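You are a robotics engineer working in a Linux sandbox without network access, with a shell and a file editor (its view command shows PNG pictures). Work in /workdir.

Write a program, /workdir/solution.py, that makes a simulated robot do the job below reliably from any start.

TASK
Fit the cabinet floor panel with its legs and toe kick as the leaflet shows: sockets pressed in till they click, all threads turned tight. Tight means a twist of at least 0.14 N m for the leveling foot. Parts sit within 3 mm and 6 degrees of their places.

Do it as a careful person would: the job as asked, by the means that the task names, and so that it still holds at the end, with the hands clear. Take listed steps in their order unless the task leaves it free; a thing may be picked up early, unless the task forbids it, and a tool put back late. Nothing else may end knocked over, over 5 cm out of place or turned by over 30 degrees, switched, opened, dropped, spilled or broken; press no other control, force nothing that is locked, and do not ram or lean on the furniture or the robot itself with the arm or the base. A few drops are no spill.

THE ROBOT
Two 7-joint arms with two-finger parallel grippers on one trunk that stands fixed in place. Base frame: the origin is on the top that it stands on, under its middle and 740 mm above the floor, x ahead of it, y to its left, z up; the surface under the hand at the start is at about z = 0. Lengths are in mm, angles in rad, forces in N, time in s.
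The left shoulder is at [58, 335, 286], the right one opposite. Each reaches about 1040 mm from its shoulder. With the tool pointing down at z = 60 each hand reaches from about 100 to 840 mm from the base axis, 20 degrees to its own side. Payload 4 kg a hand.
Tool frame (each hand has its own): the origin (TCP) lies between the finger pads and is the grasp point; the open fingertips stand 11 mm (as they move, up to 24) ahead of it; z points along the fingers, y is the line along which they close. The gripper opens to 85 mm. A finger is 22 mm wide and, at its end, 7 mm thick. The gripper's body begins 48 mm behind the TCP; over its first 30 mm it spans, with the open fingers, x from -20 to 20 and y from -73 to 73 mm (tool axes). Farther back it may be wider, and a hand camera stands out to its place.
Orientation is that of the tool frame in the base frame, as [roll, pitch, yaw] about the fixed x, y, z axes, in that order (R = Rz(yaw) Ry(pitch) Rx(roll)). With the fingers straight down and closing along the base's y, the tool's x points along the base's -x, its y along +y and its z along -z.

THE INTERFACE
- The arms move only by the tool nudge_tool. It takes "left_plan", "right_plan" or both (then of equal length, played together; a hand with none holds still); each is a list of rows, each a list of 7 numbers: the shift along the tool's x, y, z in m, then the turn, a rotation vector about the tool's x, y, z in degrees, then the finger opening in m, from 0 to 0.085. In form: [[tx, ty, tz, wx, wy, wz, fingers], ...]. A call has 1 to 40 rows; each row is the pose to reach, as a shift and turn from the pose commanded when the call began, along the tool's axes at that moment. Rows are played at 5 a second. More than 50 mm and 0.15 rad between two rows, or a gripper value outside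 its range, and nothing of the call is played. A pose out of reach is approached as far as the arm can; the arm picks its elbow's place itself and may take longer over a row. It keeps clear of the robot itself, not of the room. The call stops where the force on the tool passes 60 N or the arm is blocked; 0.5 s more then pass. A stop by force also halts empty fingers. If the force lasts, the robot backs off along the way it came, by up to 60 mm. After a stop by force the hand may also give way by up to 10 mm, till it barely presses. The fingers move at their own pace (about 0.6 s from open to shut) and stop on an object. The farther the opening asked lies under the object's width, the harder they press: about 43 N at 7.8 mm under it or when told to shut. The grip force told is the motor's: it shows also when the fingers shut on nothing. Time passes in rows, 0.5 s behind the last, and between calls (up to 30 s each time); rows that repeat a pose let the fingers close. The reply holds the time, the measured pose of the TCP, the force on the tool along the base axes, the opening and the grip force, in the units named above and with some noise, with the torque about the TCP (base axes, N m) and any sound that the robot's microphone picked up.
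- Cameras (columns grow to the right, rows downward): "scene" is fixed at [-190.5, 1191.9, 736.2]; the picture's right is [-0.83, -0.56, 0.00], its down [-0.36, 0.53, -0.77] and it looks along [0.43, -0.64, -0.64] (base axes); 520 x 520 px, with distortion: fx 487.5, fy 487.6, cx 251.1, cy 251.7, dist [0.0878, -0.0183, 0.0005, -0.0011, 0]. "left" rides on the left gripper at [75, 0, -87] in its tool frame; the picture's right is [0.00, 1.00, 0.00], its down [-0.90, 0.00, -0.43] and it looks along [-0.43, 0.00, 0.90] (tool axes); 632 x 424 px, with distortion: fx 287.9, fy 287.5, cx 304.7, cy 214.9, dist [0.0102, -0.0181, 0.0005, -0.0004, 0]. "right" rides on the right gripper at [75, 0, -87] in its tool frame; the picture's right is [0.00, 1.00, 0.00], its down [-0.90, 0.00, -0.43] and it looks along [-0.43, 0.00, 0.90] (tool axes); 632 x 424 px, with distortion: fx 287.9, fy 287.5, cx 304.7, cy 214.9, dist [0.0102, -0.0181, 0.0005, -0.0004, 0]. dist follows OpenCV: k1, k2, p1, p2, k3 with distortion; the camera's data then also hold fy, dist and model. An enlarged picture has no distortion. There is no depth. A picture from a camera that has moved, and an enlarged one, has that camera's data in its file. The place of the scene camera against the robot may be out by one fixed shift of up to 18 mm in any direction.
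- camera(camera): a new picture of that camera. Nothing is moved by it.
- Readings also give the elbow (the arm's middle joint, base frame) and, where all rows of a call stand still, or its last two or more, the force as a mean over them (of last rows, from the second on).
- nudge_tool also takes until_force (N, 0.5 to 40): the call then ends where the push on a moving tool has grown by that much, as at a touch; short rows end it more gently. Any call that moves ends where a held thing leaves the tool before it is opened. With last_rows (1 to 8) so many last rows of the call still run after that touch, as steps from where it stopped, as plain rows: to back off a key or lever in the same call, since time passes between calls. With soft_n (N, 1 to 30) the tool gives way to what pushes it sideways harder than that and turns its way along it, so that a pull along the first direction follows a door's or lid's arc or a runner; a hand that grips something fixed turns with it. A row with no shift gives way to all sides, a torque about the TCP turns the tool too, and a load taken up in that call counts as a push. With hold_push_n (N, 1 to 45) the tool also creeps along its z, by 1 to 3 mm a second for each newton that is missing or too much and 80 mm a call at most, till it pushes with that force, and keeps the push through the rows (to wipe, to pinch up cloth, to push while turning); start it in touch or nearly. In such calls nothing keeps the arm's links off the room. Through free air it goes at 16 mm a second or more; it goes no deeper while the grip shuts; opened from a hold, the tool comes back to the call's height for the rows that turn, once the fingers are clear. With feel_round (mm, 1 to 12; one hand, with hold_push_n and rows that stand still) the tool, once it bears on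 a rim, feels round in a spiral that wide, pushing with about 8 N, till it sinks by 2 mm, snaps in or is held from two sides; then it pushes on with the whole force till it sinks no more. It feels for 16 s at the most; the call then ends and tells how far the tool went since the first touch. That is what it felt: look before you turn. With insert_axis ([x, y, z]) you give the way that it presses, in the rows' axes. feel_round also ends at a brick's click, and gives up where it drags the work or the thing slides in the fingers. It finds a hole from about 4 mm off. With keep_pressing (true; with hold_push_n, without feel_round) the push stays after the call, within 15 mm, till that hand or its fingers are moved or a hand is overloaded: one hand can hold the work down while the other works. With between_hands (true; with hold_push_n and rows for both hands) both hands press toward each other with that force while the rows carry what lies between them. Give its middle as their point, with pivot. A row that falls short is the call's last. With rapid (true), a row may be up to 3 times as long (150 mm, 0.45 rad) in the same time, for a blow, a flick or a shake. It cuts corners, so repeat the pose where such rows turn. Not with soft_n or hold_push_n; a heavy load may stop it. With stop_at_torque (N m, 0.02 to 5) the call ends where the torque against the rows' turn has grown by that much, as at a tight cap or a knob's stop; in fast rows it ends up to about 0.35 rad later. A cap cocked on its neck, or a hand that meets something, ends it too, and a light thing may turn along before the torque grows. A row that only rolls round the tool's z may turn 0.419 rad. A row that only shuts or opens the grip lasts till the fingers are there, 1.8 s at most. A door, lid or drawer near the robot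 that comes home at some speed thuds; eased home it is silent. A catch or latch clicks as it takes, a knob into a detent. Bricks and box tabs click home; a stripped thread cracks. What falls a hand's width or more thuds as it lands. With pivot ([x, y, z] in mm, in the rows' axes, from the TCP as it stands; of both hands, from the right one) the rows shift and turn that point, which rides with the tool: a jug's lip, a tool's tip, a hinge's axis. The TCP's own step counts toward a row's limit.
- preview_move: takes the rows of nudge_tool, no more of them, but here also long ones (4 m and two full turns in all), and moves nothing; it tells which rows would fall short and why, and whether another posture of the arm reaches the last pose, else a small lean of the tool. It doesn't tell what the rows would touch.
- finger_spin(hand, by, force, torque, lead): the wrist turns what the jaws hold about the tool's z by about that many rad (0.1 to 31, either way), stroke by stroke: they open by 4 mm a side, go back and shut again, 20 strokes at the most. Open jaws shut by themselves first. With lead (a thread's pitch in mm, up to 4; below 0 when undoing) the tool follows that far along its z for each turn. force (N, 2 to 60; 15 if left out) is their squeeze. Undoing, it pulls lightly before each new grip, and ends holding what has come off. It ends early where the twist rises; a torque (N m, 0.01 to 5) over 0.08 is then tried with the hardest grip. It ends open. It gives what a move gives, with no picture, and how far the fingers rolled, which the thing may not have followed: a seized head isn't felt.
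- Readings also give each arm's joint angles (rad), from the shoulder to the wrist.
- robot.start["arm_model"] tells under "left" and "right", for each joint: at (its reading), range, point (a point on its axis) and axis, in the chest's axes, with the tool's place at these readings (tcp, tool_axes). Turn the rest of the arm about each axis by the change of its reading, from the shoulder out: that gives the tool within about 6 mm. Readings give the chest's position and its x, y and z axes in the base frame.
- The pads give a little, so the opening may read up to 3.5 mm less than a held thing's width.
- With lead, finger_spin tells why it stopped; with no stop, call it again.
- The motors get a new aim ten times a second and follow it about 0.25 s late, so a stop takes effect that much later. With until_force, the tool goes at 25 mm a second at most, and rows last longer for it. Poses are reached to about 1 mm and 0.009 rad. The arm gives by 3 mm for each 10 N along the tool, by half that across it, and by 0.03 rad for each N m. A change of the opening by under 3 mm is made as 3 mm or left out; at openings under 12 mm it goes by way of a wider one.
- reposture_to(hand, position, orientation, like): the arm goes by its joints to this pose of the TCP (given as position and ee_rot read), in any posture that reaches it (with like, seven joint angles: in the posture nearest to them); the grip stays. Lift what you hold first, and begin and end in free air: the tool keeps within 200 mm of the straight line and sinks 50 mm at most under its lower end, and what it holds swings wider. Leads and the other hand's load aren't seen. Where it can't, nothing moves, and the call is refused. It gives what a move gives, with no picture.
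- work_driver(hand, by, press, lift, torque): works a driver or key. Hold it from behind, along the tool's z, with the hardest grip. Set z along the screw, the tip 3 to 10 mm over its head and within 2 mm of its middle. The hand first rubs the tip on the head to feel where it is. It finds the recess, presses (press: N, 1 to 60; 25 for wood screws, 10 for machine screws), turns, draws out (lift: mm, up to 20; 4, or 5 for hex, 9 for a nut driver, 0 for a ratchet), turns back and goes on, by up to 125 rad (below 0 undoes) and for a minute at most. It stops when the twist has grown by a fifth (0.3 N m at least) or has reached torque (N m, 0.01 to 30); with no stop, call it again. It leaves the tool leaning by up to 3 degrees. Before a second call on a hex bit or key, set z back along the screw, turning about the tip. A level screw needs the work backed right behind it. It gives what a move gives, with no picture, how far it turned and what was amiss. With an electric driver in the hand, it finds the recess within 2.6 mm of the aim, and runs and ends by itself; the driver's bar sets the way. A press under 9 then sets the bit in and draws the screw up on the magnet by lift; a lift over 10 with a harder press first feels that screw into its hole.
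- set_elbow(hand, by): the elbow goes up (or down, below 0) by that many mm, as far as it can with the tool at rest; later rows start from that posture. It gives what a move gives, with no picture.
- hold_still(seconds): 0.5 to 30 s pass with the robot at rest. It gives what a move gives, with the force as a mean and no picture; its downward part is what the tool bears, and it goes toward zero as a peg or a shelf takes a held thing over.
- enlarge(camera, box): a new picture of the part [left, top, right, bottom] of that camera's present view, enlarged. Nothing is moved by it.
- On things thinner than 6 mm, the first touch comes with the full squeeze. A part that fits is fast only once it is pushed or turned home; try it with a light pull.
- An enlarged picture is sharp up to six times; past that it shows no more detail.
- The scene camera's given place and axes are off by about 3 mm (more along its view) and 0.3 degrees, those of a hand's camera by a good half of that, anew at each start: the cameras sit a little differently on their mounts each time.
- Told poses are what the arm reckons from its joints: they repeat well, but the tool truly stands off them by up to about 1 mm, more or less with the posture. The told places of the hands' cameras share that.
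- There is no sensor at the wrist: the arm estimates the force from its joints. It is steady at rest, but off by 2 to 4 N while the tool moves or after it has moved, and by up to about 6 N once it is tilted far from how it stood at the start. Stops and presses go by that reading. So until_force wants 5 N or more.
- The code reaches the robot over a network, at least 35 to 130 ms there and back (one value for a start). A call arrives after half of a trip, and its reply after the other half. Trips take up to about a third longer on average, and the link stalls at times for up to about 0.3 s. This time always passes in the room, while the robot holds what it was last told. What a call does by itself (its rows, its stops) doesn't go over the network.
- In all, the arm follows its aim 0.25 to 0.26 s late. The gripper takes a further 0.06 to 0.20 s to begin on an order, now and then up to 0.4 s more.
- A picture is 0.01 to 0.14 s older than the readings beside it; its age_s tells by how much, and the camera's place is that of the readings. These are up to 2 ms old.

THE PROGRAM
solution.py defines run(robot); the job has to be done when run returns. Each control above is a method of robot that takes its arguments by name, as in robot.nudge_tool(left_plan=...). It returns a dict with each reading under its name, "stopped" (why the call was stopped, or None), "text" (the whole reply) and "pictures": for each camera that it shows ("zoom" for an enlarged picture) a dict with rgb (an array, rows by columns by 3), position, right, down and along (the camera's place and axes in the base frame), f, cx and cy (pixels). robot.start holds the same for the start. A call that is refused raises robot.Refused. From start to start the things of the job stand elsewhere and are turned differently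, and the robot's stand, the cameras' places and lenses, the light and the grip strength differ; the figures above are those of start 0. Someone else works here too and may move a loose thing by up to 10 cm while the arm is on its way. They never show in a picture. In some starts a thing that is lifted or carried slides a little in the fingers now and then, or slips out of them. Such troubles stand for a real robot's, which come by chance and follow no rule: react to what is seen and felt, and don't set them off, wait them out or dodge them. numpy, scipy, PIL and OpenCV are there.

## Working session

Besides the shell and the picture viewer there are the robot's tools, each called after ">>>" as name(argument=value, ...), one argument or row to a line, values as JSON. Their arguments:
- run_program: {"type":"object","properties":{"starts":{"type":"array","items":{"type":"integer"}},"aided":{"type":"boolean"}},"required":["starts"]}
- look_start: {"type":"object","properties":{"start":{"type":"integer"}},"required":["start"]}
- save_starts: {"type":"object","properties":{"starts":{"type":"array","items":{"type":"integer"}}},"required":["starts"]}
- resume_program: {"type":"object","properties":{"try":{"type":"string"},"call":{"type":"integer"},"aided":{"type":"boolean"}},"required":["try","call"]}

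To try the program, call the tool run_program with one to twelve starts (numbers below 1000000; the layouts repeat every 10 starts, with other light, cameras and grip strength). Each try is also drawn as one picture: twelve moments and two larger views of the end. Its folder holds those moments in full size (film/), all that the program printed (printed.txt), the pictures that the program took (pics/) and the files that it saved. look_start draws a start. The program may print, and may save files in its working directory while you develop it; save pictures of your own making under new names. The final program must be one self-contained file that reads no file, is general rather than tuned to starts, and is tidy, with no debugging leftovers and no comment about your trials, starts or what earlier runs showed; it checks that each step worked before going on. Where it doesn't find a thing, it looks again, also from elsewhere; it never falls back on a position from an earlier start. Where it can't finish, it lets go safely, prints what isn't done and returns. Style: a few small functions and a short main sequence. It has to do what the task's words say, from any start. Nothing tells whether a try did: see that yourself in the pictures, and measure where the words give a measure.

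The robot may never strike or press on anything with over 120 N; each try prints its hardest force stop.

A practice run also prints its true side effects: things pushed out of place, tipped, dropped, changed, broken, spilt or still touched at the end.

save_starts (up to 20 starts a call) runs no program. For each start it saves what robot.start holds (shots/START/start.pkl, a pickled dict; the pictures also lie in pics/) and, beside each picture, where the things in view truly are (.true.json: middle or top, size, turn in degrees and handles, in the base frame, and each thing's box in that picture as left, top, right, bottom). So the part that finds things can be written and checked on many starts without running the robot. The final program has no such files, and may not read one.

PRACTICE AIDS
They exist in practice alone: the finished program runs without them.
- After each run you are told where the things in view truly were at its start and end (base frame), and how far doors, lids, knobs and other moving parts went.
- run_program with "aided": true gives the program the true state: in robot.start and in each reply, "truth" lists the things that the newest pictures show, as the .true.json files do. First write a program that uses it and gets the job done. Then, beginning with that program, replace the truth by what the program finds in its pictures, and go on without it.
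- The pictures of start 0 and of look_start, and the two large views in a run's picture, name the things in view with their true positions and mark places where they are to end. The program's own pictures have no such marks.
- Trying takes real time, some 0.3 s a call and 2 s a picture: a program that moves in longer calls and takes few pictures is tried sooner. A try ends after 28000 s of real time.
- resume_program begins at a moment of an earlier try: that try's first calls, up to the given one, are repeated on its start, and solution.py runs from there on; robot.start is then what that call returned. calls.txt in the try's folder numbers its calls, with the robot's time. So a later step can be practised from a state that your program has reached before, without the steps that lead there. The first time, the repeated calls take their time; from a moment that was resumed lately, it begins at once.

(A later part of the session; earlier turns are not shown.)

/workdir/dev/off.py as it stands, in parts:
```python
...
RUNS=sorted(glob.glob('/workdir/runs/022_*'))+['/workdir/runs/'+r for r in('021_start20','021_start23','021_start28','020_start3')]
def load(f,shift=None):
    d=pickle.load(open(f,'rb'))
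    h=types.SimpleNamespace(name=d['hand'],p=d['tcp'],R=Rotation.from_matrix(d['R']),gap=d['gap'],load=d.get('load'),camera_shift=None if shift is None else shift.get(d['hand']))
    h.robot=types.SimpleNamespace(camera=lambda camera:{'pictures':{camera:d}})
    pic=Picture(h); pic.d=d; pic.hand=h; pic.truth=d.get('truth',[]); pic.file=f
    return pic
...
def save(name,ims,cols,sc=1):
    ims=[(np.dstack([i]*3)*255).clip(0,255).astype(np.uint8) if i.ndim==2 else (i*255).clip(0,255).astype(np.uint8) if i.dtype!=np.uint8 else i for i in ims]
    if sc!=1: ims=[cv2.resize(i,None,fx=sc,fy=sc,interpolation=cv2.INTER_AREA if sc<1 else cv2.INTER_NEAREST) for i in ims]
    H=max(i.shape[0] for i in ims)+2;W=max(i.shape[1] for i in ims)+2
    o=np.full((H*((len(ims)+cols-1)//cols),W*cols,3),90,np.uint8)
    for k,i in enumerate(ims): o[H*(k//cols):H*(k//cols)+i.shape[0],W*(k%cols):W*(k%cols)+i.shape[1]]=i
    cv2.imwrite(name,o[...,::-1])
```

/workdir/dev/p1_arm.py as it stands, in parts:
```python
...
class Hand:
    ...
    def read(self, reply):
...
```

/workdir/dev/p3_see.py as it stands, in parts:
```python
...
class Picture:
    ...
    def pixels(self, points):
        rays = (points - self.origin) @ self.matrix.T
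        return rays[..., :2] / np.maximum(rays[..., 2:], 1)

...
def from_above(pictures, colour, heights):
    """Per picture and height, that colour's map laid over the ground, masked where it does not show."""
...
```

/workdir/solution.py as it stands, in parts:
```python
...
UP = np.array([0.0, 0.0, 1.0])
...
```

```bash
cd /workdir/dev && cat p3_see.py
```

```text
# ---------------------------------------------------------------- seeing

def ramp(values, low, high):
    return np.clip((values - low) / (high - low), 0, 1)


def colour_maps(rgb):
    """For each colour of the job, how well every pixel fits it; all is measured against the wooden top."""
    colour = np.log(cv2.GaussianBlur(rgb.astype(np.float32), (0, 0), 0.7) + 4)
    warmth = colour[..., 0] - colour[..., 2]
    wood = (0.33 < warmth) & (warmth < 0.85) & (colour[..., 1] > np.median(colour[..., 1]))
    red, light, blue = np.moveaxis(colour - np.median(colour[wood], axis=0), -1, 0)
    cool, green = blue - red, light - red
    neutral = ramp(green, 0.5, 0.35) * ramp(cool, 0.95, 0.75)
    dull = ramp(1.5 * cool - light, 0.4, 1.1)
    return {"black": dull * ramp(light, -0.25, -0.6) * ramp(cool, 1.2, 0.9) + ramp(light, -1.4, -2.2),
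            "grey": ramp(cool, 0.15, 0.4) * ramp(light, -1.0, -0.55) * ramp(light, 0.5, 0.3) * neutral,
            "slate": dull * ramp(light, 0.0, -0.25) * ramp(green, 0.8, 0.6),
            "blue": ramp(cool, 0.6, 1.0) * ramp(light, -0.9, -0.6) * ramp(green - cool, -0.1, -0.3),
            "paper": ramp(abs(cool), 0.08, 0.2) * ramp(cool, 1.3, 1.0),
            "shade": -2 * light}


class Picture:
    """What a hand's camera sees now."""

    def __init__(self, hand):
        data = hand.robot.camera(camera=hand.name)["pictures"][hand.name]
        lens = np.array([[data["f"], 0, data["cx"]], [0, data["fy"], data["cy"]], [0, 0, 1]])
        self.focus, self.matrix = data["f"], lens @ np.array([data["right"], data["down"], data["along"]])
        self.origin = data["position"] + hand.R.apply(np.zeros(3) if hand.camera_shift is None else hand.camera_shift)
        self.maps = colour_maps(cv2.undistort(data["rgb"], lens, np.array(data["dist"])))
        hidden = np.zeros(data["rgb"].shape[:2], np.uint8)
        hidden[-35:] = 1
        inner, tip = hand.gap / 2, 26 - hand.gap ** 2 / 550
        finger = np.vstack([block((-12, inner, tip), (12, inner + 12, tip)), block((-22, inner, -48), (22, 90, -48))])
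        for side in (-1, 1):
            outline = self.pixels(hand.p + hand.R.apply(finger * [1, side, 1]))
            cv2.fillConvexPoly(hidden, cv2.convexHull(np.int32(outline)), 1)
        self.clear = np.float32(ndimage.binary_erosion(hidden == 0, iterations=6))
        self.R = hand.R

    def pixels(self, points):
        rays = (points - self.origin) @ self.matrix.T
        return rays[..., :2] / np.maximum(rays[..., 2:], 1)

    def point(self, pixel, z):
        """What the pixel shows at height z."""
        ray = np.linalg.solve(self.matrix, [*pixel, 1])
        return self.origin + ray * (z - self.origin[2]) / ray[2]

    def shows(self, point):
        column, row = np.int32(self.pixels(point))
        return 0 <= row < self.clear.shape[0] and 0 <= column < self.clear.shape[1] and self.clear[row, column]


def silhouette(picture, thing, border):
    """How the thing would look in the picture, and the corner of that patch."""
    outlines = [(picture.pixels(thing.point(piece)), 1.0) for piece in thing.kind.pieces]
    if thing.kind.bore is not None and not thing.tilt:
        outlines.append((picture.pixels(thing.point(thing.kind.bore)), 1.8))
    extent = np.clip(np.vstack([outline for outline, _ in outlines]), -50, np.add(picture.clear.shape[::-1], 50))
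    corner = np.floor(extent.min(0)) - border
    width, height = np.int32(extent.max(0) + border + 1 - corner)
    patch = np.zeros((4 * height, 4 * width), np.float32)
    for outline, shade in outlines:
        cv2.fillConvexPoly(patch, cv2.convexHull(np.int32(4 * (outline - corner) + 2)), shade)
    return cv2.resize(patch, (width, height), interpolation=cv2.INTER_AREA), corner


def slopes(image, blur):
    return np.dstack(np.gradient(cv2.GaussianBlur(image, (0, 0), blur)))


def summit(values):
    """The place of the highest value, to a fraction of a step."""
    top = np.array(np.unravel_index(values.argmax(), values.shape))
    near = np.abs(np.indices(values.shape).T - top).max(-1).T < 5
    return np.array(ndimage.center_of_mass(near * (np.maximum(values - 0.85 * values.max(), 0) + 1e-9)))


def locate(picture, thing, reach):
    """Slides a thing's outline over the picture, by up to `reach`; gives the fit (0 to 1) and the thing's place."""
    middle = thing.point(np.vstack(thing.kind.pieces)).mean(0)
    scale = picture.focus / norm(middle - picture.origin)
    blur, margin = max(1.0, 1.1 * scale), int(reach * scale) + 3
    patch, corner = silhouette(picture, thing, int(3 * blur + 1))
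    size = np.add(patch.shape[::-1], 2 * margin)
    image, clear = (cv2.getRectSubPix(whole, size, corner - margin + (size - 1) / 2)
                    for whole in (picture.maps[thing.kind.colour], picture.clear))
    outline, edges = slopes(patch, blur), slopes(image, blur) * clear[..., None]
    fits = cv2.matchTemplate(edges, outline, cv2.TM_CCORR)
    best = summit(fits)
    under = tuple(slice(start, start + length) for start, length in zip(np.int32(best + 0.5), patch.shape))
    wanted = (outline ** 2).sum(-1)
    wanted = max((wanted * clear[under]).sum(), 0.4 * wanted.sum(), 1e-6)
    found = (edges[under] ** 2)[cv2.GaussianBlur(patch, (0, 0), blur) > 0.03].sum()
    moved = picture.point(picture.pixels(middle) + best[::-1] - margin, middle[2]) - middle
    return fits.max() / np.sqrt(wanted * (found + 0.1 * wanted)), replace(thing, p=thing.p + moved)


def best(results):
    return max(results, key=lambda result: result[0], default=(0, None))


def confirm(pictures, thing, reach):
    """Locates a thing in the nearest pictures that show it; the fit counts only as far as they agree."""
    views = sorted((view for view in pictures if view.shows(thing.p)), key=lambda view: norm(view.origin - thing.p))[:3]
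    if not views:
        return 0, thing
    for reach in (reach, 2):
        found = sorted((locate(view, thing, reach) for view in views), key=lambda result: -result[0])[:2]
        thing = replace(thing, p=np.mean([seen.p for _, seen in found], axis=0))
    return np.mean([fit for fit, _ in found]), thing


def refine(pictures, thing, reach):
    """As confirm, and finds the yaw too where the thing shows one."""
    fit, thing = confirm(pictures, thing, reach)
    for step in (8, 4, 2, 1, 0.5) if thing.kind is KICK or thing.tilt % 180 else ():
        turned = [confirm(pictures, replace(thing, yaw=thing.yaw + by), reach) for by in (-step, step)]
        fit, thing = best([(fit, thing)] + turned)
    return fit, thing


CELL = 4.0
GROUND = np.stack(np.meshgrid(np.arange(-60, 740, CELL), np.arange(-1100, 1100, CELL), 0, indexing="ij"), -1)[:, :, 0]
STEEP_ROWS = 280  # the part of a picture that looks nearly straight down
GOOD_FIT = 0.45


def from_above(pictures, colour, heights):
    """Per picture and height, that colour's map laid over the ground, masked where it does not show."""
    layers = []
    for picture, z in product(pictures, heights):
        image = np.where(picture.clear, np.minimum(picture.maps[colour], 1), np.nan)[:STEEP_ROWS]
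        where = np.float32(picture.pixels(GROUND + z * UP))
        layers.append(cv2.remap(image, where, None, cv2.INTER_NEAREST, borderValue=np.nan))
    return np.ma.masked_invalid(layers)


def spots(plan, length, width, count, least=0.15):
    """The places and yaws at which a patch of that size stands out most from what is around it."""
    half = int((length / 2 + 30) / CELL)
    x, y = np.mgrid[-half:half + 1, -half:half + 1] * CELL
    yaws, contrasts = range(0, 180 if length > width else 1, 5), []
    for yaw in yaws:
        offset = (x + 1j * y) * np.exp(-1j * np.radians(yaw))
        outside = np.maximum(abs(offset.real) - length / 2, abs(offset.imag) - width / 2)
        patch, ring = outside <= 0, abs(outside - 20) < 8
        contrasts.append(cv2.filter2D(plan.filled(0), -1, patch / patch.sum() - ring / ring.sum()))
    contrast = np.max(contrasts, axis=0)
    peaks = np.argwhere((contrast == ndimage.maximum_filter(contrast, int(max(width, 36) / CELL))) & (contrast > least))
    peaks = sorted(map(tuple, peaks), key=lambda peak: -contrast[peak])[:count]
    return [(GROUND[peak], yaws[np.argmax([layer[peak] for layer in contrasts])]) for peak in peaks]


def fit_panel(job, pictures, guess, reach):
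    """Fits the hole pattern; gives how many holes agree, where they are, and the camera's error."""
    seen = []
    for picture, hole in product(pictures, range(4)):
        station = job.station(hole, guess.point(HOLES[hole]))
        if picture.shows(station.p):
            fit, found = locate(picture, station, reach)
            seen += [(hole, picture, found.p)] * int(fit > GOOD_FIT)

    def misses(x):
        holes, errors = Placed(at_height(x, 0), x[2]).point(HOLES), [x[3:] / 20]
        for hole, picture, p in seen:
            shift, ray = picture.R.apply(x[3:]), p - picture.origin
            errors.append(at_height(p + shift - ray * shift[2] / ray[2], 0) - holes[hole])
        return np.concatenate(errors)

    x = least_squares(misses, [*guess.p[:2], guess.yaw, 0, 0, 0], loss="soft_l1").x
    agreeing = {hole for (hole, _, _), miss in zip(seen, misses(x).reshape(-1, 3)[1:]) if norm(miss) < 4}
    return len(agreeing), Placed(at_height(x, 0), x[2]).point(HOLES), x[3:]


def find_panel(job, pictures):
    guesses = [] if job.holes is None else [job.panel]
    for (p, yaw), flip in product(spots(from_above(pictures, "blue", [PANEL_TOP]).mean(0), 130, 30, 8), (0, 180)):
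        guesses.append(Placed(p - turn(yaw + flip).apply(LABEL), yaw + flip))
    count, holes, _ = best([(0, None, None)] + [fit_panel(job, pictures, guess, 18) for guess in guesses])
    return holes if count >= 3 else None


def find_leaflets(pictures):
    """The leaflets on their stands, which lean away from the robot, as columns."""
    depths, widths = (grid.ravel() for grid in np.mgrid[-91:97:20, -205:206:20.5])
    found = [columns(p + turn((yaw % 180) - 90).apply(np.column_stack([depths, widths, 0 * depths])), 7,
                     np.minimum(190 + 1.8 * depths, 265))
             for p, yaw in spots(from_above(pictures, "paper", [3]).min(0), 420, 193, 6, 0.3)]
    return np.vstack([np.zeros((0, 4))] + found)


def find_kick(pictures):
    plan = from_above(pictures, "slate", [25, 55, 85]).min(0)
    guesses = [Placed(p + KICK_IN_STAND * UP, yaw + flip, KICK)
               for p, yaw in spots(plan, 300, 12, 3) for flip in (0, 180)]
    fit, kick = best(refine(pictures, guess, 20) for guess in guesses)
    return kick if fit > GOOD_FIT else None


def poses(job, kind, p):
    """The ways in which a part of that kind may rest at p."""
    return [Placed(p, yaw, kind, tilt) for tilt in (kind.tilts if kind in job.upset else [0])
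            for yaw in range(0, 360 if tilt % 180 else 1, 20)]


def find_parts(job, pictures):
    """The parts that are still to be fitted; a dropped one may lie on its side, or already in its place."""
    taken = np.vstack([job.leaflets, ROBOT_COLUMNS, columns(job.holes, 25, 0)])
    groups = [[Placed(at_height(job.holes[i], kind.seat), kind=kind)] for kind in job.upset for i in job.open_holes(kind)]
    for colour, heights, size in (("black", [15, 28], 40), ("grey", [25, 50, 80], 20)):
        for p, _ in spots(from_above(pictures, colour, heights).mean(0), size, size, 40):
            if (norm(taken[:, :2] - p[:2], axis=1) - taken[:, 2]).min() > 10:
                groups.append([pose for kind in KINDS if kind.colour == colour and job.wanted(kind)
                               for pose in poses(job, kind, job.ground(p))])
    results = [best(confirm(pictures, pose, 25) for pose in group) for group in groups if group]
    parts = []
    for fit, part in sorted(results, key=lambda result: -result[0]):
        DEBUG.append((fit, part))
        room = sum(other.kind is part.kind for other in parts) < job.wanted(part.kind)
        if fit > GOOD_FIT and room and all(norm((part.p - other.p)[:2]) > 28 for other in parts):
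            parts.append(refine(pictures, part, 5)[1])
    return parts
DEBUG = []
```

```bash
cd /workdir/dev && cat p4_plan.py
```

```text
# ---------------------------------------------------------------- planning

YAWS = np.arange(-180.0, 180.0, 15.0)
LEANS = (0, -8, 8, -16, 16, -24, 24, -33)
STROKES = ((0, 80), (-8, 55), (8, 50), (-16, 45), (16, 40))  # lean and half the angle of a screwing stroke
TIPS_OPENING, TIPS_AHEAD, TIP_HALF_WIDTH = 26.0, 23.3, 11.0


@dataclass
class Grasp:
    """A way to hold a thing at one place."""
    cost: float
    hand: Hand
    yaw: float
    lean: float

    @property
    def R(self):
        return down(self.yaw, self.lean)

    def tcp(self, pinch):
        return pinch - PINCH * self.R.apply(UP)


def pinch_height(kind, lean):
    """A leaning finger's corner reaches lower, so it takes a socket higher up, clear of the flange."""
    return kind.hold + (0.11 * abs(lean) if kind is SOCKET else 0)


def view_for_picking(p, R):
    return p - 160 * R.apply(UP)


def view_for_placing(p, R, lean):
    """Over p, so that the camera sees the place past what is held."""
    toward_camera = np.cross(R.apply([0, 1, 0]), -UP)
    return p + 120 * UP - (2 * lean + 12) * toward_camera


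def crowding(room):
    return np.where(room > 3, np.maximum(0, 35 - room) ** 2 / 20, np.inf)


def best_grasp(hand, pinch, lean, yaws, opening, obstacles, placing):
    """The yaw that leaves the arm easiest and the hand the most room."""
    R = down(yaws, lean)
    p = pinch - PINCH * R.apply(UP)
    view = view_for_placing(p, R, lean) if placing else view_for_picking(p, R)
    cost = np.maximum(hand.strain(p, R), hand.strain(view, R)) + 0.4 * abs(lean) + 1.5 * hand.parked
    if np.isfinite(cost).any():
        cost += crowding(np.minimum(*(clearance(hand.hull(opening), at, R, obstacles) for at in (p, view))))
    return Grasp(cost.min(), hand, yaws[cost.argmin()], lean)


def grasps(job, kind, point, bottom, leave_out, placing):
    """The best grasp of a part at that place for each hand and lean."""
    obstacles = job.obstacles(*leave_out)
    opening = kind.width + (10 if placing else 26)
    return [best_grasp(hand, at_height(point, bottom + pinch_height(kind, lean)), lean, YAWS, opening, obstacles, placing)
            for hand in job.hands for lean in LEANS]


def best_pair(takes, puts):
    """The cheapest two grasps with the same hand and lean; only a measured camera may guide a placing."""
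    pairs = [(take.cost + put.cost + (np.inf if put.hand.camera_shift is None else 0), take, put)
             for take, put in zip(takes, puts)]
    return min(pairs, key=lambda pair: pair[0])


def plan_part(job, kind):
    """The part and hole to do next, with both grasps; the hole is None if the part needs a new grip first."""
    parts = [part for part in job.loose if part.kind is kind]
    holes = [i for i, n in enumerate(job.stacks) if n == kind.order]
    if not parts:
        raise Retry(f"no {kind.name} is in sight")
    takes = [grasps(job, kind, part.p, part.p[2], [part], False) for part in parts]
    puts = [grasps(job, kind, job.hole(i), kind.seat, [i], True) for i in holes]
    pairs = [[best_pair(take, put) for put in puts] for take in takes]
    costs = np.minimum([[pair[0] for pair in row] for row in pairs], 1e3)
    a, b = min(zip(*linear_sum_assignment(costs)), key=lambda ab: costs[ab])
    cost, take, put = pairs[a][b]
    if cost < 1e3:
        return parts[a], take, holes[b], put
    rests = grasps(job, kind, job.panel.p, PANEL_TOP, [], True)
    take, put = min(zip(takes[a], rests), key=lambda pair: pair[0].cost + pair[1].cost)
    if np.isinf(take.cost + put.cost):
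        raise GiveUp(f"a {kind.name} is out of reach")
    return parts[a], take, None, put


def plan_kick(job):
    place, obstacles = job.kick_place(), job.obstacles(job.kick)
    ways = [(hand, lean, flip) for hand in job.hands for lean in LEANS[:-1] for flip in (0, 180)]
    takes, puts = ([best_grasp(hand, at.p + KICK_HOLD * UP, lean, np.array([at.yaw + flip]), 40, obstacles, placing)
                    for hand, lean, flip in ways] for at, placing in ((job.kick, False), (place, True)))
    cost, take, put = best_pair(takes, puts)
    if np.isinf(cost):
        raise GiveUp("the toe kick is out of reach")
    return take, put


def fingertips(lean):
    """The point in the tool frame with which the fingertips bear on a level face."""
    return np.array([TIP_HALF_WIDTH * np.sign(lean), 0, TIPS_AHEAD])


def plan_strokes(job, hole):
    """The grasp at the start of a screwing stroke, and the stroke's angle."""
    top, obstacles, ways = at_height(job.hole(hole), FOOT_TOP), job.obstacles(hole), []
    for hand in job.hands:
        middle = bearing(top - hand.shoulder) + 180
        for lean, half in STROKES:
            R = down(middle + np.linspace(-half, half, 9), lean)
            p = top - R.apply(fingertips(lean))
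            cost = np.maximum(hand.strain(p, R), hand.strain(p + 60 * UP, R)).max() + abs(lean) + 5 * hand.parked
            cost += crowding(clearance(hand.hull(TIPS_OPENING), p, R, obstacles).min() + 10)
            ways.append((Grasp(cost, hand, middle + half, lean), 2 * half))
    start, stroke = min(ways, key=lambda way: way[0].cost)
    if np.isinf(start.cost):
        raise GiveUp("a foot cannot be turned where it is")
    return start, stroke


def travel(job, hand, p, R, *leave_out):
    """Takes the hand to a pose in free air, as low as clears all on the way, with the other hand aside."""
    for other in job.hands:
        if other is not hand and not other.parked:
            park(job, other)
    go_round(job, hand, p, R, leave_out)


def go_round(job, hand, p, R, leave_out=()):
    obstacles = job.obstacles(*leave_out)[len(ROBOT_COLUMNS):] if job.panel else columns(hand.p, 400, 270)
    balls = hand.hull(85) if hand.load is None else np.vstack([hand.hull(85), hand.load])
    for level in (0, 200, 240, 280, 320, 360, 400):
        start, end = hand.raised(hand.p, hand.R, level), hand.raised(p, R, level)
        arc = np.linspace(hand.q + hand.joints(start, hand.R) - hand.joints(hand.p, hand.R), hand.joints(end, R), 40)
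        if clearance(balls, *hand.poses(arc), obstacles).min() > 25:
            break
    if norm(start - hand.p) > 5:
        hand.move(start)
    hand.jump(end, R)
    if norm(p - end) > 5:
        hand.move(p, R)


def park(job, hand):
    go_round(job, hand, np.array([130.0, 740 * hand.side, 380]), down(-100 * hand.side))
    hand.parked = True
```

```bash
cd /workdir/dev && cat p5_job.py; cat p9_log.py; cat p3_stub.py
```

```text
# ---------------------------------------------------------------- the steps

def feel_down(hand, p, R, force=7):
    """Sinks slowly toward p; tells whether something was touched on the way."""
    hand.move(p, R, step=5, until_force=force)
    return hand.stopped is not None


def let_go(hand, opening):
    """Takes the weight off what is held or pressed, opens and rises clear."""
    hand.load = None
    if hand.push > 5:
        hand.move(hand.p + (hand.push - 2) / 2.8 * UP)
    hand.move(opening=opening)
    hand.move(hand.p + 60 * UP)


def grip(job, grasp, thing, hold, width, find):
    """Goes to a thing, looking at it from afar and from near, and shuts the fingers on it."""
    hand, R, planned = grasp.hand, grasp.R, thing.p.copy()
    travel(job, hand, view_for_picking(grasp.tcp(thing.p + hold * UP), R), R)
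    hand.move(opening=width + 26)
    for way_back in (50, 10):
        find(look(hand), thing)
        if norm(thing.p - planned) > 15:
            raise Retry("a part has been moved")
        R = grasp.R if thing.kind else turn((thing.yaw - grasp.yaw + 90) % 180 - 90) * grasp.R
        p = thing.p + hold * UP - PINCH * R.apply(UP)
        if way_back > 10:
            hand.move(p - way_back * R.apply(UP), R, step=25)
    if feel_down(hand, p, R, force=12):
        raise Retry("the fingers met something on the way to a part")
    hand.move(opening=max(0, width - 12))
    if abs(hand.gap - width + 1) > 3.5:
        raise Retry("the fingers did not shut on the part")


def carry(hand, points, radius):
    """Notes what the hand now holds, and lifts it."""
    local = hand.R.inv().apply(points - hand.p)
    hand.load = np.column_stack([local, np.full(len(local), radius)])
    hand.move(hand.p + 70 * UP, step=25)
    stub_lifted(hand)


def pick(job, part, grasp):
    kind = part.kind
    grip(job, grasp, part, pinch_height(kind, grasp.lean), kind.width, find_part)
    job.loose.remove(part)
    radius = max(r for _, r in kind.profile)
    carry(grasp.hand, part.p[None] + radius * UP, radius)


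def set_down(job, kind, grasp):
    """Stands the held part on the middle of the panel, to be gripped anew."""
    hand, R = grasp.hand, grasp.R
    p = grasp.tcp(job.panel.p + (PANEL_TOP + pinch_height(kind, grasp.lean)) * UP)
    travel(job, hand, view_for_placing(p, R, grasp.lean), R)
    hand.move(p + 25 * UP, R, step=25)
    feel_down(hand, p - 10 * UP, R)
    job.loose.append(Placed(job.panel.p + PANEL_TOP * UP, kind=kind))
    let_go(hand, kind.width + 20)


def insert(job, kind, hole, grasp):
    """Lowers the held part into its place, feeling round for it if it lands on the rim."""
    hand, R = grasp.hand, grasp.R
    lift = grasp.tcp(pinch_height(kind, grasp.lean) * UP)
    travel(job, hand, view_for_placing(at_height(job.hole(hole), kind.seat) + lift, R, grasp.lean), R)
    picture = look(hand)
    check_held(picture, hand, kind, grasp)
    target = find_place(picture, job, hole)
    hand.move(at_height(target, kind.rim + 45) + lift, R, step=30)
    hand.move(at_height(target, kind.rim + 12) + lift, R, step=20)
    hand.clicked = False
    feel_down(hand, at_height(target, kind.seat - 6) + lift, R)
    if hand.p[2] - lift[2] > kind.rim - 2.5:
        hand.press(10, 3, feel_round=4)
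    if hand.p[2] - lift[2] > kind.rim - 2.5:
        raise Retry(f"a {kind.name} did not go into its place")
    if kind is SOCKET:
        click_home(hand)
    let_go(hand, kind.width + 14)
    job.stacks[hole] += 1


def click_home(hand):
    hand.press(45, 10)
    if not hand.clicked:
        raise Retry("a socket did not click")


def fit_kick(job):
    take, put = plan_kick(job)
    hand = take.hand
    grip(job, take, job.kick, KICK_HOLD, KICK_SIZE[1], find_kick)
    carry(hand, job.kick.point(np.vstack([KICK_EDGE + 8 * UP, CLIPS + 55 * UP])), 10)
    pinch = job.kick_place().p + KICK_HOLD * UP
    travel(job, hand, view_for_placing(put.tcp(pinch), put.R, put.lean), put.R, job.kick)
    stub_lifted(hand, 'fit_kick')
    p, R = put.tcp(pinch), put.R
    hand.move(p + 100 * UP, R, step=25)
    hand.move(p + 72 * UP, R, step=20)
    feel_down(hand, p - 6 * UP, R, force=10)
    if hand.p[2] > p[2] + 4:
        raise Retry("the toe kick did not slide down")
    let_go(hand, 36)
    job.kick_fitted = True


def screw_stroke(hand, start, angle, axis, force):
    """Presses the fingertips on the foot and turns it; lifts them and turns back. Gives the foot's top."""
    tips = fingertips(start.lean)
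    downward = start.R.inv().apply(-UP)
    share = np.linspace(0, 1, int(np.ceil(angle / 8)) + 1)[:, None]
    hand.play(0 * share * UP, np.maximum(0, share) * angle * downward, hold_push_n=force,
              insert_axis=downward.tolist(), pivot=tips.tolist())
    top = (hand.p + hand.R.apply(tips))[2]
    for _ in range(2):
        if hand.push > 4:
            hand.move(hand.p + (hand.push / 2.6 + 4) * UP)
    hand.play(0 * share[1:] * UP, -share[1:] * angle * downward, pivot=tips.tolist())
    hand.move(at_height(axis, top) - start.R.apply(tips), start.R)
    return top


def tighten(job, hole):
    """Screws a foot down. The leg is loose in its socket, so only the push keeps it from turning along."""
    start, angle = plan_strokes(job, hole)
    hand, R = start.hand, start.R
    axis = job.hole(hole)
    p = at_height(axis, FOOT_TOP) - R.apply(fingertips(start.lean))
    travel(job, hand, p + 75 * UP, R, hole)
    look(hand)
    hand.move(p + (FOOT_TRAVEL + 12) * UP, R, opening=TIPS_OPENING, step=20)
    if not feel_down(hand, p - 4 * UP, R):
        raise Retry("no foot is on the leg")
    lead = PITCH * angle / 360
    tops = []
    while len(tops) < 3 or tops[-3] - tops[-1] > 1.4 * lead:
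        tops.append(screw_stroke(hand, start, angle, axis, 15))
    tops.append(screw_stroke(hand, start, angle, axis, 45))
    hand.move(hand.p + 60 * UP)
    if abs(tops[-1] - FOOT_TOP) > 3:
        raise Retry("a foot did not run down its thread")
    job.tight.add(hole)


def next_step(job):
    """Does the next thing in the leaflet's order; tells whether there was one."""
    level = min(job.stacks)
    loose_feet = [i for i, n in enumerate(job.stacks) if n == 3 and i not in job.tight]
    if level == 2 and not job.kick_fitted:
        fit_kick(job)
    elif loose_feet:
        tighten(job, loose_feet[0])
    elif level < 3:
        part, take, hole, put = plan_part(job, KINDS[level])
        pick(job, part, take)
        if hole is None:
            set_down(job, part.kind, put)
        else:
            insert(job, part.kind, hole, put)
    else:
        return False
    return True


def run(robot):
    job = Job([Hand(robot, "right"), Hand(robot, "left")])
    survey(job)
    for _ in range(8):
        try:
            while next_step(job):
                pass
            stub_final(job)
            break
        except Retry as trouble:
            print("RETRY", trouble)
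            if not stub_recover(job, str(trouble)):
                break
    for hand in job.hands:
        if not hand.parked:
            park(job, hand)


# ---- logging for development
import time as _time
np.set_printoptions(precision=1, suppress=True, linewidth=200)
_T0 = _time.time()
_NOW = [0]
_read = Hand.read
def _logged_read(self, reply):
    import inspect
    _NOW[0] = reply['time']
    try:
        _read(self, reply)
    finally:
        who = [f.function for f in inspect.stack(0)[1:5] if f.function not in ('play', '_w')]
        extra = [l[:110] for l in reply.get('text', '').split('\n') if l and not l.startswith(('left', 'right', 'chest', 'time'))]
        open('moves.txt', 'a').write(f"{reply['time']:7.1f} {self.name[0]} {'<'.join(who):40s} p{self.p} F{np.array(reply[self.name + '_wrist_force'])} gap {self.gap} {reply[self.name + '_grip_force']} q{self.q} ez {reply[self.name + '_elbow'][2]:.0f} {extra}\n")
Hand.read = _logged_read
def _wrap(name, show):
    f = globals()[name]
    def _w(*a, **k):
        r = f(*a, **k)
        print(f'[{_NOW[0]:.0f}s {_time.time() - _T0:.0f}r]', name, show(a, r), flush=True)
        return r
    globals()[name] = _w
_g = lambda g: f'{g.hand.name} yaw {g.yaw:.0f} lean {g.lean} cost {g.cost:.1f}'
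_wrap('plan_part', lambda a, r: f'{r[0].kind.name} {r[0].p} {_g(r[1])} -> {r[2]} {_g(r[3])}')
def _rel(hand, hole, job):
    r = hand.robot.camera(camera='scene')
    o = {t['name']: t for t in r.get('truth', []) if norm(np.array(t['centre'][:2]) - job.hole(hole)[:2]) < 15}
    if len(o) < 3: o.update({t['name']: t for t in hand.robot.camera(camera=hand.name).get('truth', []) if norm(np.array(t['centre'][:2]) - job.hole(hole)[:2]) < 15})
    f, l = o.get('leveling foot'), o.get('cabinet leg')
    return f and l and ((f['yaw'] - l['yaw']) % 360, f['foot_top_z'], f['tilt'], l['tilt'])
_tighten = tighten
def tighten(job, hole):
    hand = [h for h in job.hands if not h.parked][0]
    aided = 'truth' in hand.robot.start
    a = aided and _rel(hand, hole, job)
    _tighten(job, hole)
    hand = [h for h in job.hands if not h.parked][0]
    if aided: print('   thread', a, '->', _rel(hand, hole, job))
_wrap('plan_kick', lambda a, r: f'{_g(r[0])} -> {_g(r[1])}')
_wrap('plan_strokes', lambda a, r: f'{_g(r[0])} {r[1]}')


# ---- aided stand-in for the perception, which also collects pictures
import pickle, time
np.set_printoptions(precision=1, suppress=True, linewidth=200)
NAMES = {'leg socket': SOCKET, 'cabinet leg': LEG, 'leveling foot': FOOT}
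COUNT = [0]
def look(hand, tag=''):
    import inspect
    r = hand.robot.camera(camera=hand.name)
    pic = r['pictures'][hand.name]; pic['truth'] = r['truth']
    pic.update(tcp=hand.p.copy(), R=hand.R.as_matrix(), gap=hand.gap, hand=hand.name, load=hand.load, tag=tag or inspect.stack()[1].function)
    COUNT[0] += 1
    pickle.dump(pic, open(f'd{COUNT[0]:03d}_{pic["tag"]}.pkl', 'wb'))
    return pic
def bottom(t): return np.array([*t['centre'][:2], t['foot_top_z'][0]], float)
def kick_of(t):
    return Placed(bottom(t) - turn(t['yaw']).apply([0, 24.3, 0]), t['yaw'])
def survey(job):
    seen = {}; first = job.panel is None
    for hand in job.hands:
        hand.move(hand.raised(hand.p, hand.R, 380))
    for hand in job.hands:
        ys = (-105, -345, -585, -825) if hand.name == 'right' else (135, 375, 615, 855)
        for y in ys:
            yaw = 90
            if hand.name == 'left' and y > 300: yaw, y = -90, y - 30
            travel(job, hand, np.array([330., y, 400]), down(yaw))
            for t in look(hand, 'survey')['truth']: seen[t['name'], tuple(t['centre'])] = t
    job.leaflets = np.zeros((0, 4)); job.loose = []
    for (n, c), t in seen.items():
        if n in NAMES and t['tilt'] > 10: print('   LYING', t)
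        elif n in NAMES and t['foot_top_z'][0] > 5 and min(norm(job.hole(i)[:2] - c[:2]) for i in range(4)) < 8: pass
        elif n in NAMES: job.loose.append(Placed(bottom(t), kind=NAMES[n]))
        elif n == 'cabinet floor panel': job.panel = Placed(bottom(t), t['yaw'])
        elif n == 'toe kick': job.kick = kick_of(t)
    py = job.panel.p[1]
    c0 = (554, 520) if py > 450 else (604, 370) if py > 300 else (604, 170) if py > 130 else (593, 60) if py > 50 else (604, -30)
    for c in (c0, (c0[0], c0[1] + 650), (c0[0], c0[1] - 860)):
        g = np.array([[c[0] - 96 + x, c[1] + y, 10, min(265, 15 + 1.8 * x)] for x in range(5, 190, 20) for y in range(-200, 201, 20)])
        job.leaflets = np.vstack([job.leaflets, g])
    print('found', [(p.kind.name, p.p[:2]) for p in job.loose], job.panel, job.kick, [c for n, c in seen if n == 'leaflet'])
    for hand in job.hands[::-1] if first else []:
        az = bearing(job.panel.p - hand.shoulder)
        p = hand.raised(job.panel.p, down(0), 240)
        if norm((p - job.panel.p)[:2]) < 170:
            for yaw in (az + 90, az - 90):
                travel(job, hand, p, down(yaw)); look(hand, 'calib')
            hand.camera_shift = np.zeros(3)
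def find_part(pic, part):
    c = [t for t in pic['truth'] if NAMES.get(t['name']) is part.kind and t['foot_top_z'][0] < 22]
    t = min(c, key=lambda t: norm(bottom(t) - part.p))
    if norm(bottom(t) - part.p) > 2 or t['tilt']: print('   !! part moved', t['name'], part.p, bottom(t), t['tilt'])
    part.p = bottom(t)
def find_kick(pic, kick):
    k = kick_of([t for t in pic['truth'] if t['name'] == 'toe kick'][0]); kick.p, kick.yaw = k.p, k.yaw
def find_place(pic, job, hole):
    t = [t for t in pic['truth'] if t['name'] == 'cabinet floor panel'][0]
    if norm(bottom(t) - job.panel.p) > 2: print('   !! panel moved', job.panel.p, bottom(t))
    job.panel = Placed(bottom(t), t['yaw'])
    c = [t for t in pic['truth'] if t['name'] in NAMES and norm(bottom(t)[:2] - job.hole(hole)[:2]) < 6 and t['foot_top_z'][0] < 30]
    return bottom(c[0]) if c else job.hole(hole)
def check_held(pic, hand, kind, grasp):
    want = hand.p + PINCH * hand.R.apply(UP) - pinch_height(kind, grasp.lean) * UP
    c = [t for t in pic['truth'] if NAMES.get(t['name']) is kind]
    t = min(c, key=lambda t: norm(bottom(t) - want))
    print('   held', kind.name, 'off', turn(-grasp.yaw).apply(bottom(t) - want), 'tilt', t['tilt'], 'gap', hand.gap)


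def stub_lifted(hand, tag='lift'):
    pic = look(hand, tag)
    c = [t for t in pic['truth'] if t['name'] in NAMES or t['name'] == 'toe kick']
    t = min(c, key=lambda t: norm(np.array(t['centre']) - hand.p))
    print('   ', tag, t['name'], 'centre in tool', hand.R.inv().apply(np.array(t['centre']) - hand.p), 'tilt', t['tilt'], 'yaw', t['yaw'], 'gap', hand.gap)

def stub_final(job):
    hand = [h for h in job.hands if not h.parked][0]
    az = bearing(job.panel.p - hand.shoulder)
    p = hand.raised(job.panel.p, down(0), 300)
    travel(job, hand, p, down(az + 180)); look(hand, 'final')

def stub_recover(job, why):
    hand = [h for h in job.hands if not h.parked][0]
    pic = look(hand, 'trouble')
    print('   at', hand.p, 'gap', hand.gap, [(t['name'], t['centre'], t['tilt']) for t in pic['truth'] if t['name'] in NAMES or t['name'] == 'toe kick'])
    if hand.load is not None:
        let_go(hand, 70)
        return False
    hand.move(opening=min(85, hand.opening + 20) if hand.opening < hand.gap - 3 else hand.opening)
    hand.move(hand.p + 50 * UP)
    if 'moved' not in why:
        survey(job)
        if len(job.loose) + sum(job.stacks) < 12: return False
    return True
```

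```bash
cd /workdir/dev && cat off.py; cat offsurvey.py; cat offplan.py; cat /tmp/t.py; cat showpk.py; ls /workdir /workdir/runs
```

```text
"""offline harness"""
import sys,glob,pickle,time,types,re
sys.path.insert(0,'/workdir/dev')
src=''.join(open(f'/workdir/dev/{p}.py').read() for p in ('p1_arm','p2_parts','p3_see','p4_plan','p5_job'))
exec(compile(src,'sol','exec'))
np.set_printoptions(precision=2,suppress=True,linewidth=200)
NAMES={'leg socket':SOCKET,'cabinet leg':LEG,'leveling foot':FOOT}
RUNS=sorted(glob.glob('/workdir/runs/022_*'))+['/workdir/runs/'+r for r in('021_start20','021_start23','021_start28','020_start3')]
def load(f,shift=None):
    d=pickle.load(open(f,'rb'))
    h=types.SimpleNamespace(name=d['hand'],p=d['tcp'],R=Rotation.from_matrix(d['R']),gap=d['gap'],load=d.get('load'),camera_shift=None if shift is None else shift.get(d['hand']))
    h.robot=types.SimpleNamespace(camera=lambda camera:{'pictures':{camera:d}})
    pic=Picture(h); pic.d=d; pic.hand=h; pic.truth=d.get('truth',[]); pic.file=f
    return pic
def bottom(t): return np.array([*t['centre'][:2],t['foot_top_z'][0]],float)
def kick_of(t): return Placed(bottom(t)-turn(t['yaw']).apply([0,24.3,0]),t['yaw'],KICK)
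def save(name,ims,cols,sc=1):
    ims=[(np.dstack([i]*3)*255).clip(0,255).astype(np.uint8) if i.ndim==2 else (i*255).clip(0,255).astype(np.uint8) if i.dtype!=np.uint8 else i for i in ims]
    if sc!=1: ims=[cv2.resize(i,None,fx=sc,fy=sc,interpolation=cv2.INTER_AREA if sc<1 else cv2.INTER_NEAREST) for i in ims]
    H=max(i.shape[0] for i in ims)+2;W=max(i.shape[1] for i in ims)+2
    o=np.full((H*((len(ims)+cols-1)//cols),W*cols,3),90,np.uint8)
    for k,i in enumerate(ims): o[H*(k//cols):H*(k//cols)+i.shape[0],W*(k%cols):W*(k%cols)+i.shape[1]]=i
    cv2.imwrite(name,o[...,::-1])
src=open('/workdir/dev/off.py').read().replace(",'p4_plan','p5_job'","")
exec(src)
ims=[]; SH={}
for run in RUNS:
    ps=[load(f) for f in sorted(glob.glob(run+'/d*_survey.pkl'))[:8]]
    T={(t['name'],tuple(t['centre'])):t for p in ps for t in p.truth}.values()
    job=Job([]); t0=time.time()
    job.holes=find_panel(job,ps)
    if job.holes is None:
        print('NO PANEL',spots(from_above(ps,'blue',[19]).mean(0),130,30,8)); continue
    tp=[t for t in T if t['name']=='cabinet floor panel'][0]
    line=f"{run[-7:]} panel {(job.panel.p-bottom(tp))[:2]} {job.panel.yaw-tp['yaw']:.1f}"
    cal=[load(f) for f in sorted(glob.glob(run+'/d*_calib.pkl'))]; SH[run]={}
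    for h in('left','right'):
        c=[p for p in cal if p.hand.name==h][:2]
        if c:
            n,holes,sh=fit_panel(job,c,job.panel,12); SH[run][h]=sh; j=Job([],holes)
            line+=f" | {h[0]} {n} {np.round(sh,1)} {np.round((j.panel.p-bottom(tp))[:2],1)} {j.panel.yaw-tp['yaw']:.1f}"
    ps=[load(p.file,SH[run]) for p in ps] if 0 else ps
    job.leaflets=find_leaflets(ps)
    k=find_kick(ps); tk=kick_of([t for t in T if t['name']=='toe kick'][0])
    line=run[-7:]+f" kick {norm((k.p-tk.p)[:2]):.1f} {(k.yaw-tk.yaw+180)%360-180:.1f} {confirm(ps,k,2)[0]:.2f} {refine(ps,replace(k,yaw=k.yaw+180),10)[0]:.2f}"
    DEBUG.clear(); parts=find_parts(job,ps)
    tr=[(NAMES[t['name']],bottom(t)) for t in T if t['name'] in NAMES]
    good=lambda q:min(norm(q.p-p) for k,p in tr if k is q.kind)
    line+=f" parts {len(parts)} maxerr {max(map(good,parts)):.1f}"
    for kind in KINDS:
        line+=f" {kind.name}: {min([max([f for f,q in DEBUG if q.kind is kind and norm(q.p-p)<12]+[0]) for k,p in tr if k is kind]):.2f}/{max([f for f,q in DEBUG if q.kind is kind and good(q)>28]+[0]):.2f}"
    print(line,f'{time.time()-t0:.0f}s')
    im=(from_above(ps,'paper',[3]).min(0).filled(.3)*120).astype(np.uint8); im=np.dstack([im]*3)
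    for x,y,r,top in job.leaflets:
        if -60<x<736 and abs(y)<1096: im[int((x+60)/4),int((y+1100)/4)]=(255,min(255,top),0)
    for q in parts: cv2.circle(im,(int((q.p[1]+1100)/4),int((q.p[0]+60)/4)),6,[(255,0,0),(0,255,0),(0,128,255)][KINDS.index(q.kind)])
    ims.append(im[::-1,::-1])
pickle.dump(SH,open('/tmp/sh.pkl','wb'))
save('/workdir/m.png',ims,3,1.15)
import sys, json, pickle, time; sys.path.insert(0,'/workdir')
src=''.join(open(f'/workdir/dev/{f}').read() for f in ('p1_arm.py','p2_parts.py','p3_stub.py','p4_plan.py','p5_job.py'))
exec(src)
_g = lambda g: f'{g.hand.name} yaw {g.yaw:.0f} lean {g.lean} cost {g.cost:.1f}'
for s in range(10):
    seen={}
    for k in (s,s+10):
        for c in ('scene','left','right'):
            for t in json.load(open(f'/workdir/shots/{k}/pics/000_{c}.true.json'))['things']: seen[t['name'],tuple(t['centre'])]=t
    class R: start=pickle.load(open(f'/workdir/shots/{s}/start.pkl','rb'))
    job=Job([Hand(R,'right'),Hand(R,'left')]); job.leaflets=np.zeros((0,4))
    for (n, c), t in seen.items():
        if n in NAMES: job.loose.append(Placed(bottom(t), kind=NAMES[n]))
        elif n == 'cabinet floor panel': job.panel = Placed(bottom(t), t['yaw'])
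        elif n == 'toe kick': job.kick = kick_of(t)
        elif n == 'leaflet':
            g = np.array([[c[0] - 96 + x, c[1] + y, 10, min(265, 15 + 1.8 * x)] for x in range(5, 190, 20) for y in range(-200, 201, 20)])
            job.leaflets = np.vstack([job.leaflets, g])
    for h in job.hands:
        if norm((h.raised(job.panel.p, down(0), 240) - job.panel.p)[:2]) < 170: h.camera_shift=np.zeros(3)
    print('== start',s); t0=time.time()
    def use(h):
        for o in job.hands: o.parked = o is not h
    for kind in KINDS:
        if kind is FOOT:
            a,b=plan_kick(job); print('  kick',_g(a),'->',_g(b)); job.kick_fitted=True; use(a.hand)
        for i in range(4):
            try: part,a,hole,b=plan_part(job,kind)
            except Exception as e: print('  ',repr(e)); job.stacks=[kind.order+1]*4; break
            use(a.hand)
            msg=''
            job.loose.remove(part)
            if hole is not None:
                job.stacks[hole]+=1
                if kind is FOOT: g,ang=plan_strokes(job,hole); msg=f'| {_g(g)} {ang}'; use(g.hand)
            print('  ',kind.name,part.p[:2],_g(a),'->',hole,_g(b),msg)
    print('  time',time.time()-t0)
src=open('/workdir/dev/off.py').read().replace(",'p4_plan','p5_job'","")
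exec(src)
import collections
rng=np.random.default_rng(0)
for run in RUNS:
    E=collections.defaultdict(list); t0=time.time()
    for f in sorted(glob.glob(run+'/d*_grip.pkl'))+sorted(glob.glob(run+'/d*_insert.pkl')):
        p=load(f); h=p.hand
        if 'grip' in f:
            c=[t for t in p.truth if t['name'] in NAMES or t['name']=='toe kick']
            def off(t):
                v=h.R.inv().apply(bottom(t)+[0,0,30]-h.p); return norm(v[:2])
            t=min(c,key=off)
            th=kick_of(t) if t['name']=='toe kick' else Placed(bottom(t),kind=NAMES[t['name']])
            tag=th.kind.name+('N' if h.p[2]-th.p[2]<170 else 'F')
        else:
            t=[t for t in p.truth if t['name']=='cabinet floor panel'][0]; P=Placed(bottom(t),t['yaw'])
            hs=[P.point(x) for x in HOLES]; hole=min(hs,key=lambda x:norm(x[:2]-h.p[:2]))
            c=[t for t in p.truth if t['name'] in NAMES and norm(bottom(t)[:2]-hole[:2])<6 and t['foot_top_z'][0]<30]
            t=max(c,key=lambda t:t['centre'][2]) if c else None
            th=Placed(bottom(t),kind=NAMES[t['name']]) if t else Placed(at_height(hole,19),kind=HOLE)
            tag='at '+th.kind.name
        g=replace(th,p=th.p+[*rng.uniform(-5,5,2),0])
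        s,g=locate(p,g,12); s,g=locate(p,g,3)
        E[tag].append([s,*h.R.inv().apply(g.p-th.p)[:2],h.name=='left'])
    print(run[-7:],f'{time.time()-t0:.0f}s')
    for hand in (0,1):
        a=np.array([e for k in E for e in E[k] if e[3]==hand and 'kick' not in k]).reshape(-1,4)
        if len(a)==0: continue
        m=np.median(a[:,1:3],0)
        print('  ',hand,m,' '.join(f"{k}:{np.array(v)[:,0].min():.2f}/{np.abs(np.array(v)[:,1:3]-m).max():.1f}" for k,v in ((k,[e for e in E[k] if e[3]==hand]) for k in sorted(E)) if v))
import sys,pickle,cv2,numpy as np
out=sys.argv[1]; cols=int(sys.argv[2]); fs=sys.argv[3:]
import os
sc=float(os.environ.get('S',1))
ims=[]
for f in fs:
    p=pickle.load(open(f,'rb')); im=p['rgb'].copy()
    if sc!=1: im=cv2.resize(im,None,fx=sc,fy=sc,interpolation=cv2.INTER_AREA if sc<1 else cv2.INTER_CUBIC)
    cv2.putText(im,f.split('/')[-2][-7:]+' '+f.split('/')[-1][:-4],(3,12),0,0.4,(255,0,255))
    ims.append(im)
H=max(i.shape[0] for i in ims);W=max(i.shape[1] for i in ims)
o=np.zeros((H*((len(ims)+cols-1)//cols),W*cols,3),np.uint8)
for k,i in enumerate(ims): o[H*(k//cols):H*(k//cols)+i.shape[0],W*(k%cols):W*(k%cols)+i.shape[1]]=i
cv2.imwrite(out,o[...,::-1])
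/workdir:
dev
m.png
m2.png
pics
runs
shots
solution.py
start0

/workdir/runs:
002_start0
003_start0
004_start3
005_start3
006_start3
007_start3
008_start3
009_start3
010_start3
011_start3
012_start3
013_start3
014_start3
015_start3
016_start3
017_start3
018_start3
019_start3
020_start3
021_start20
021_start23
021_start28
022_start30
022_start31
022_start32
022_start33
022_start34
022_start35
022_start36
022_start37
022_start38
022_start39
```

View /workdir/start0/pics/000_scene.png

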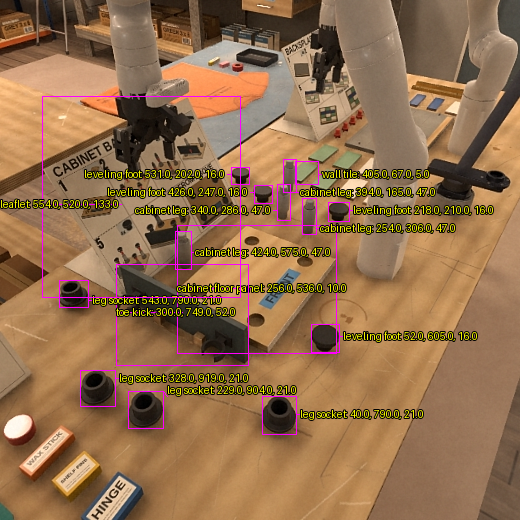

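```bash
cd /workdir/dev && sed -i "s/for p in ('p1_arm','p2_parts','p3_see','p4_plan','p5_job')/for p in ('p1_arm','p2_parts','p3_see')/" off.py && cat > /tmp/l.py <<'E'
exec(open('/workdir/dev/off.py').read())
ims=[]
for run in [RUNS[i] for i in (0,1,4,7,8,9)]:
    ps=[load(f) for f in sorted(glob.glob(run+'/d*_survey.pkl'))[:8]]
    pl=from_above(ps,'paper',[3])
    ims.append(pl.min(0).filled(.3)[::-1,::-1])
    # colour ortho
    acc=[]
    for p in ps:
        lens=np.array([[p.d['f'],0,p.d['cx']],[0,p.d['fy'],p.d['cy']],[0,0,1]])
        rgb=cv2.undistort(p.d['rgb'],lens,np.array(p.d['dist'])).astype(np.float32)
        rgb[p.clear==0]=np.nan
        where=np.float32(p.pixels(GROUND+3*UP))
        acc.append(cv2.remap(rgb[:STEEP_ROWS],where,None,cv2.INTER_NEAREST,borderValue=(np.nan,)*3))
    acc=np.ma.masked_invalid(acc).mean(0).filled(0)
    ims.append(acc[::-1,::-1]/255)
save('/workdir/m.png',ims,2,1.3)
E
python /tmp/l.py
```

```text
(no output)
```

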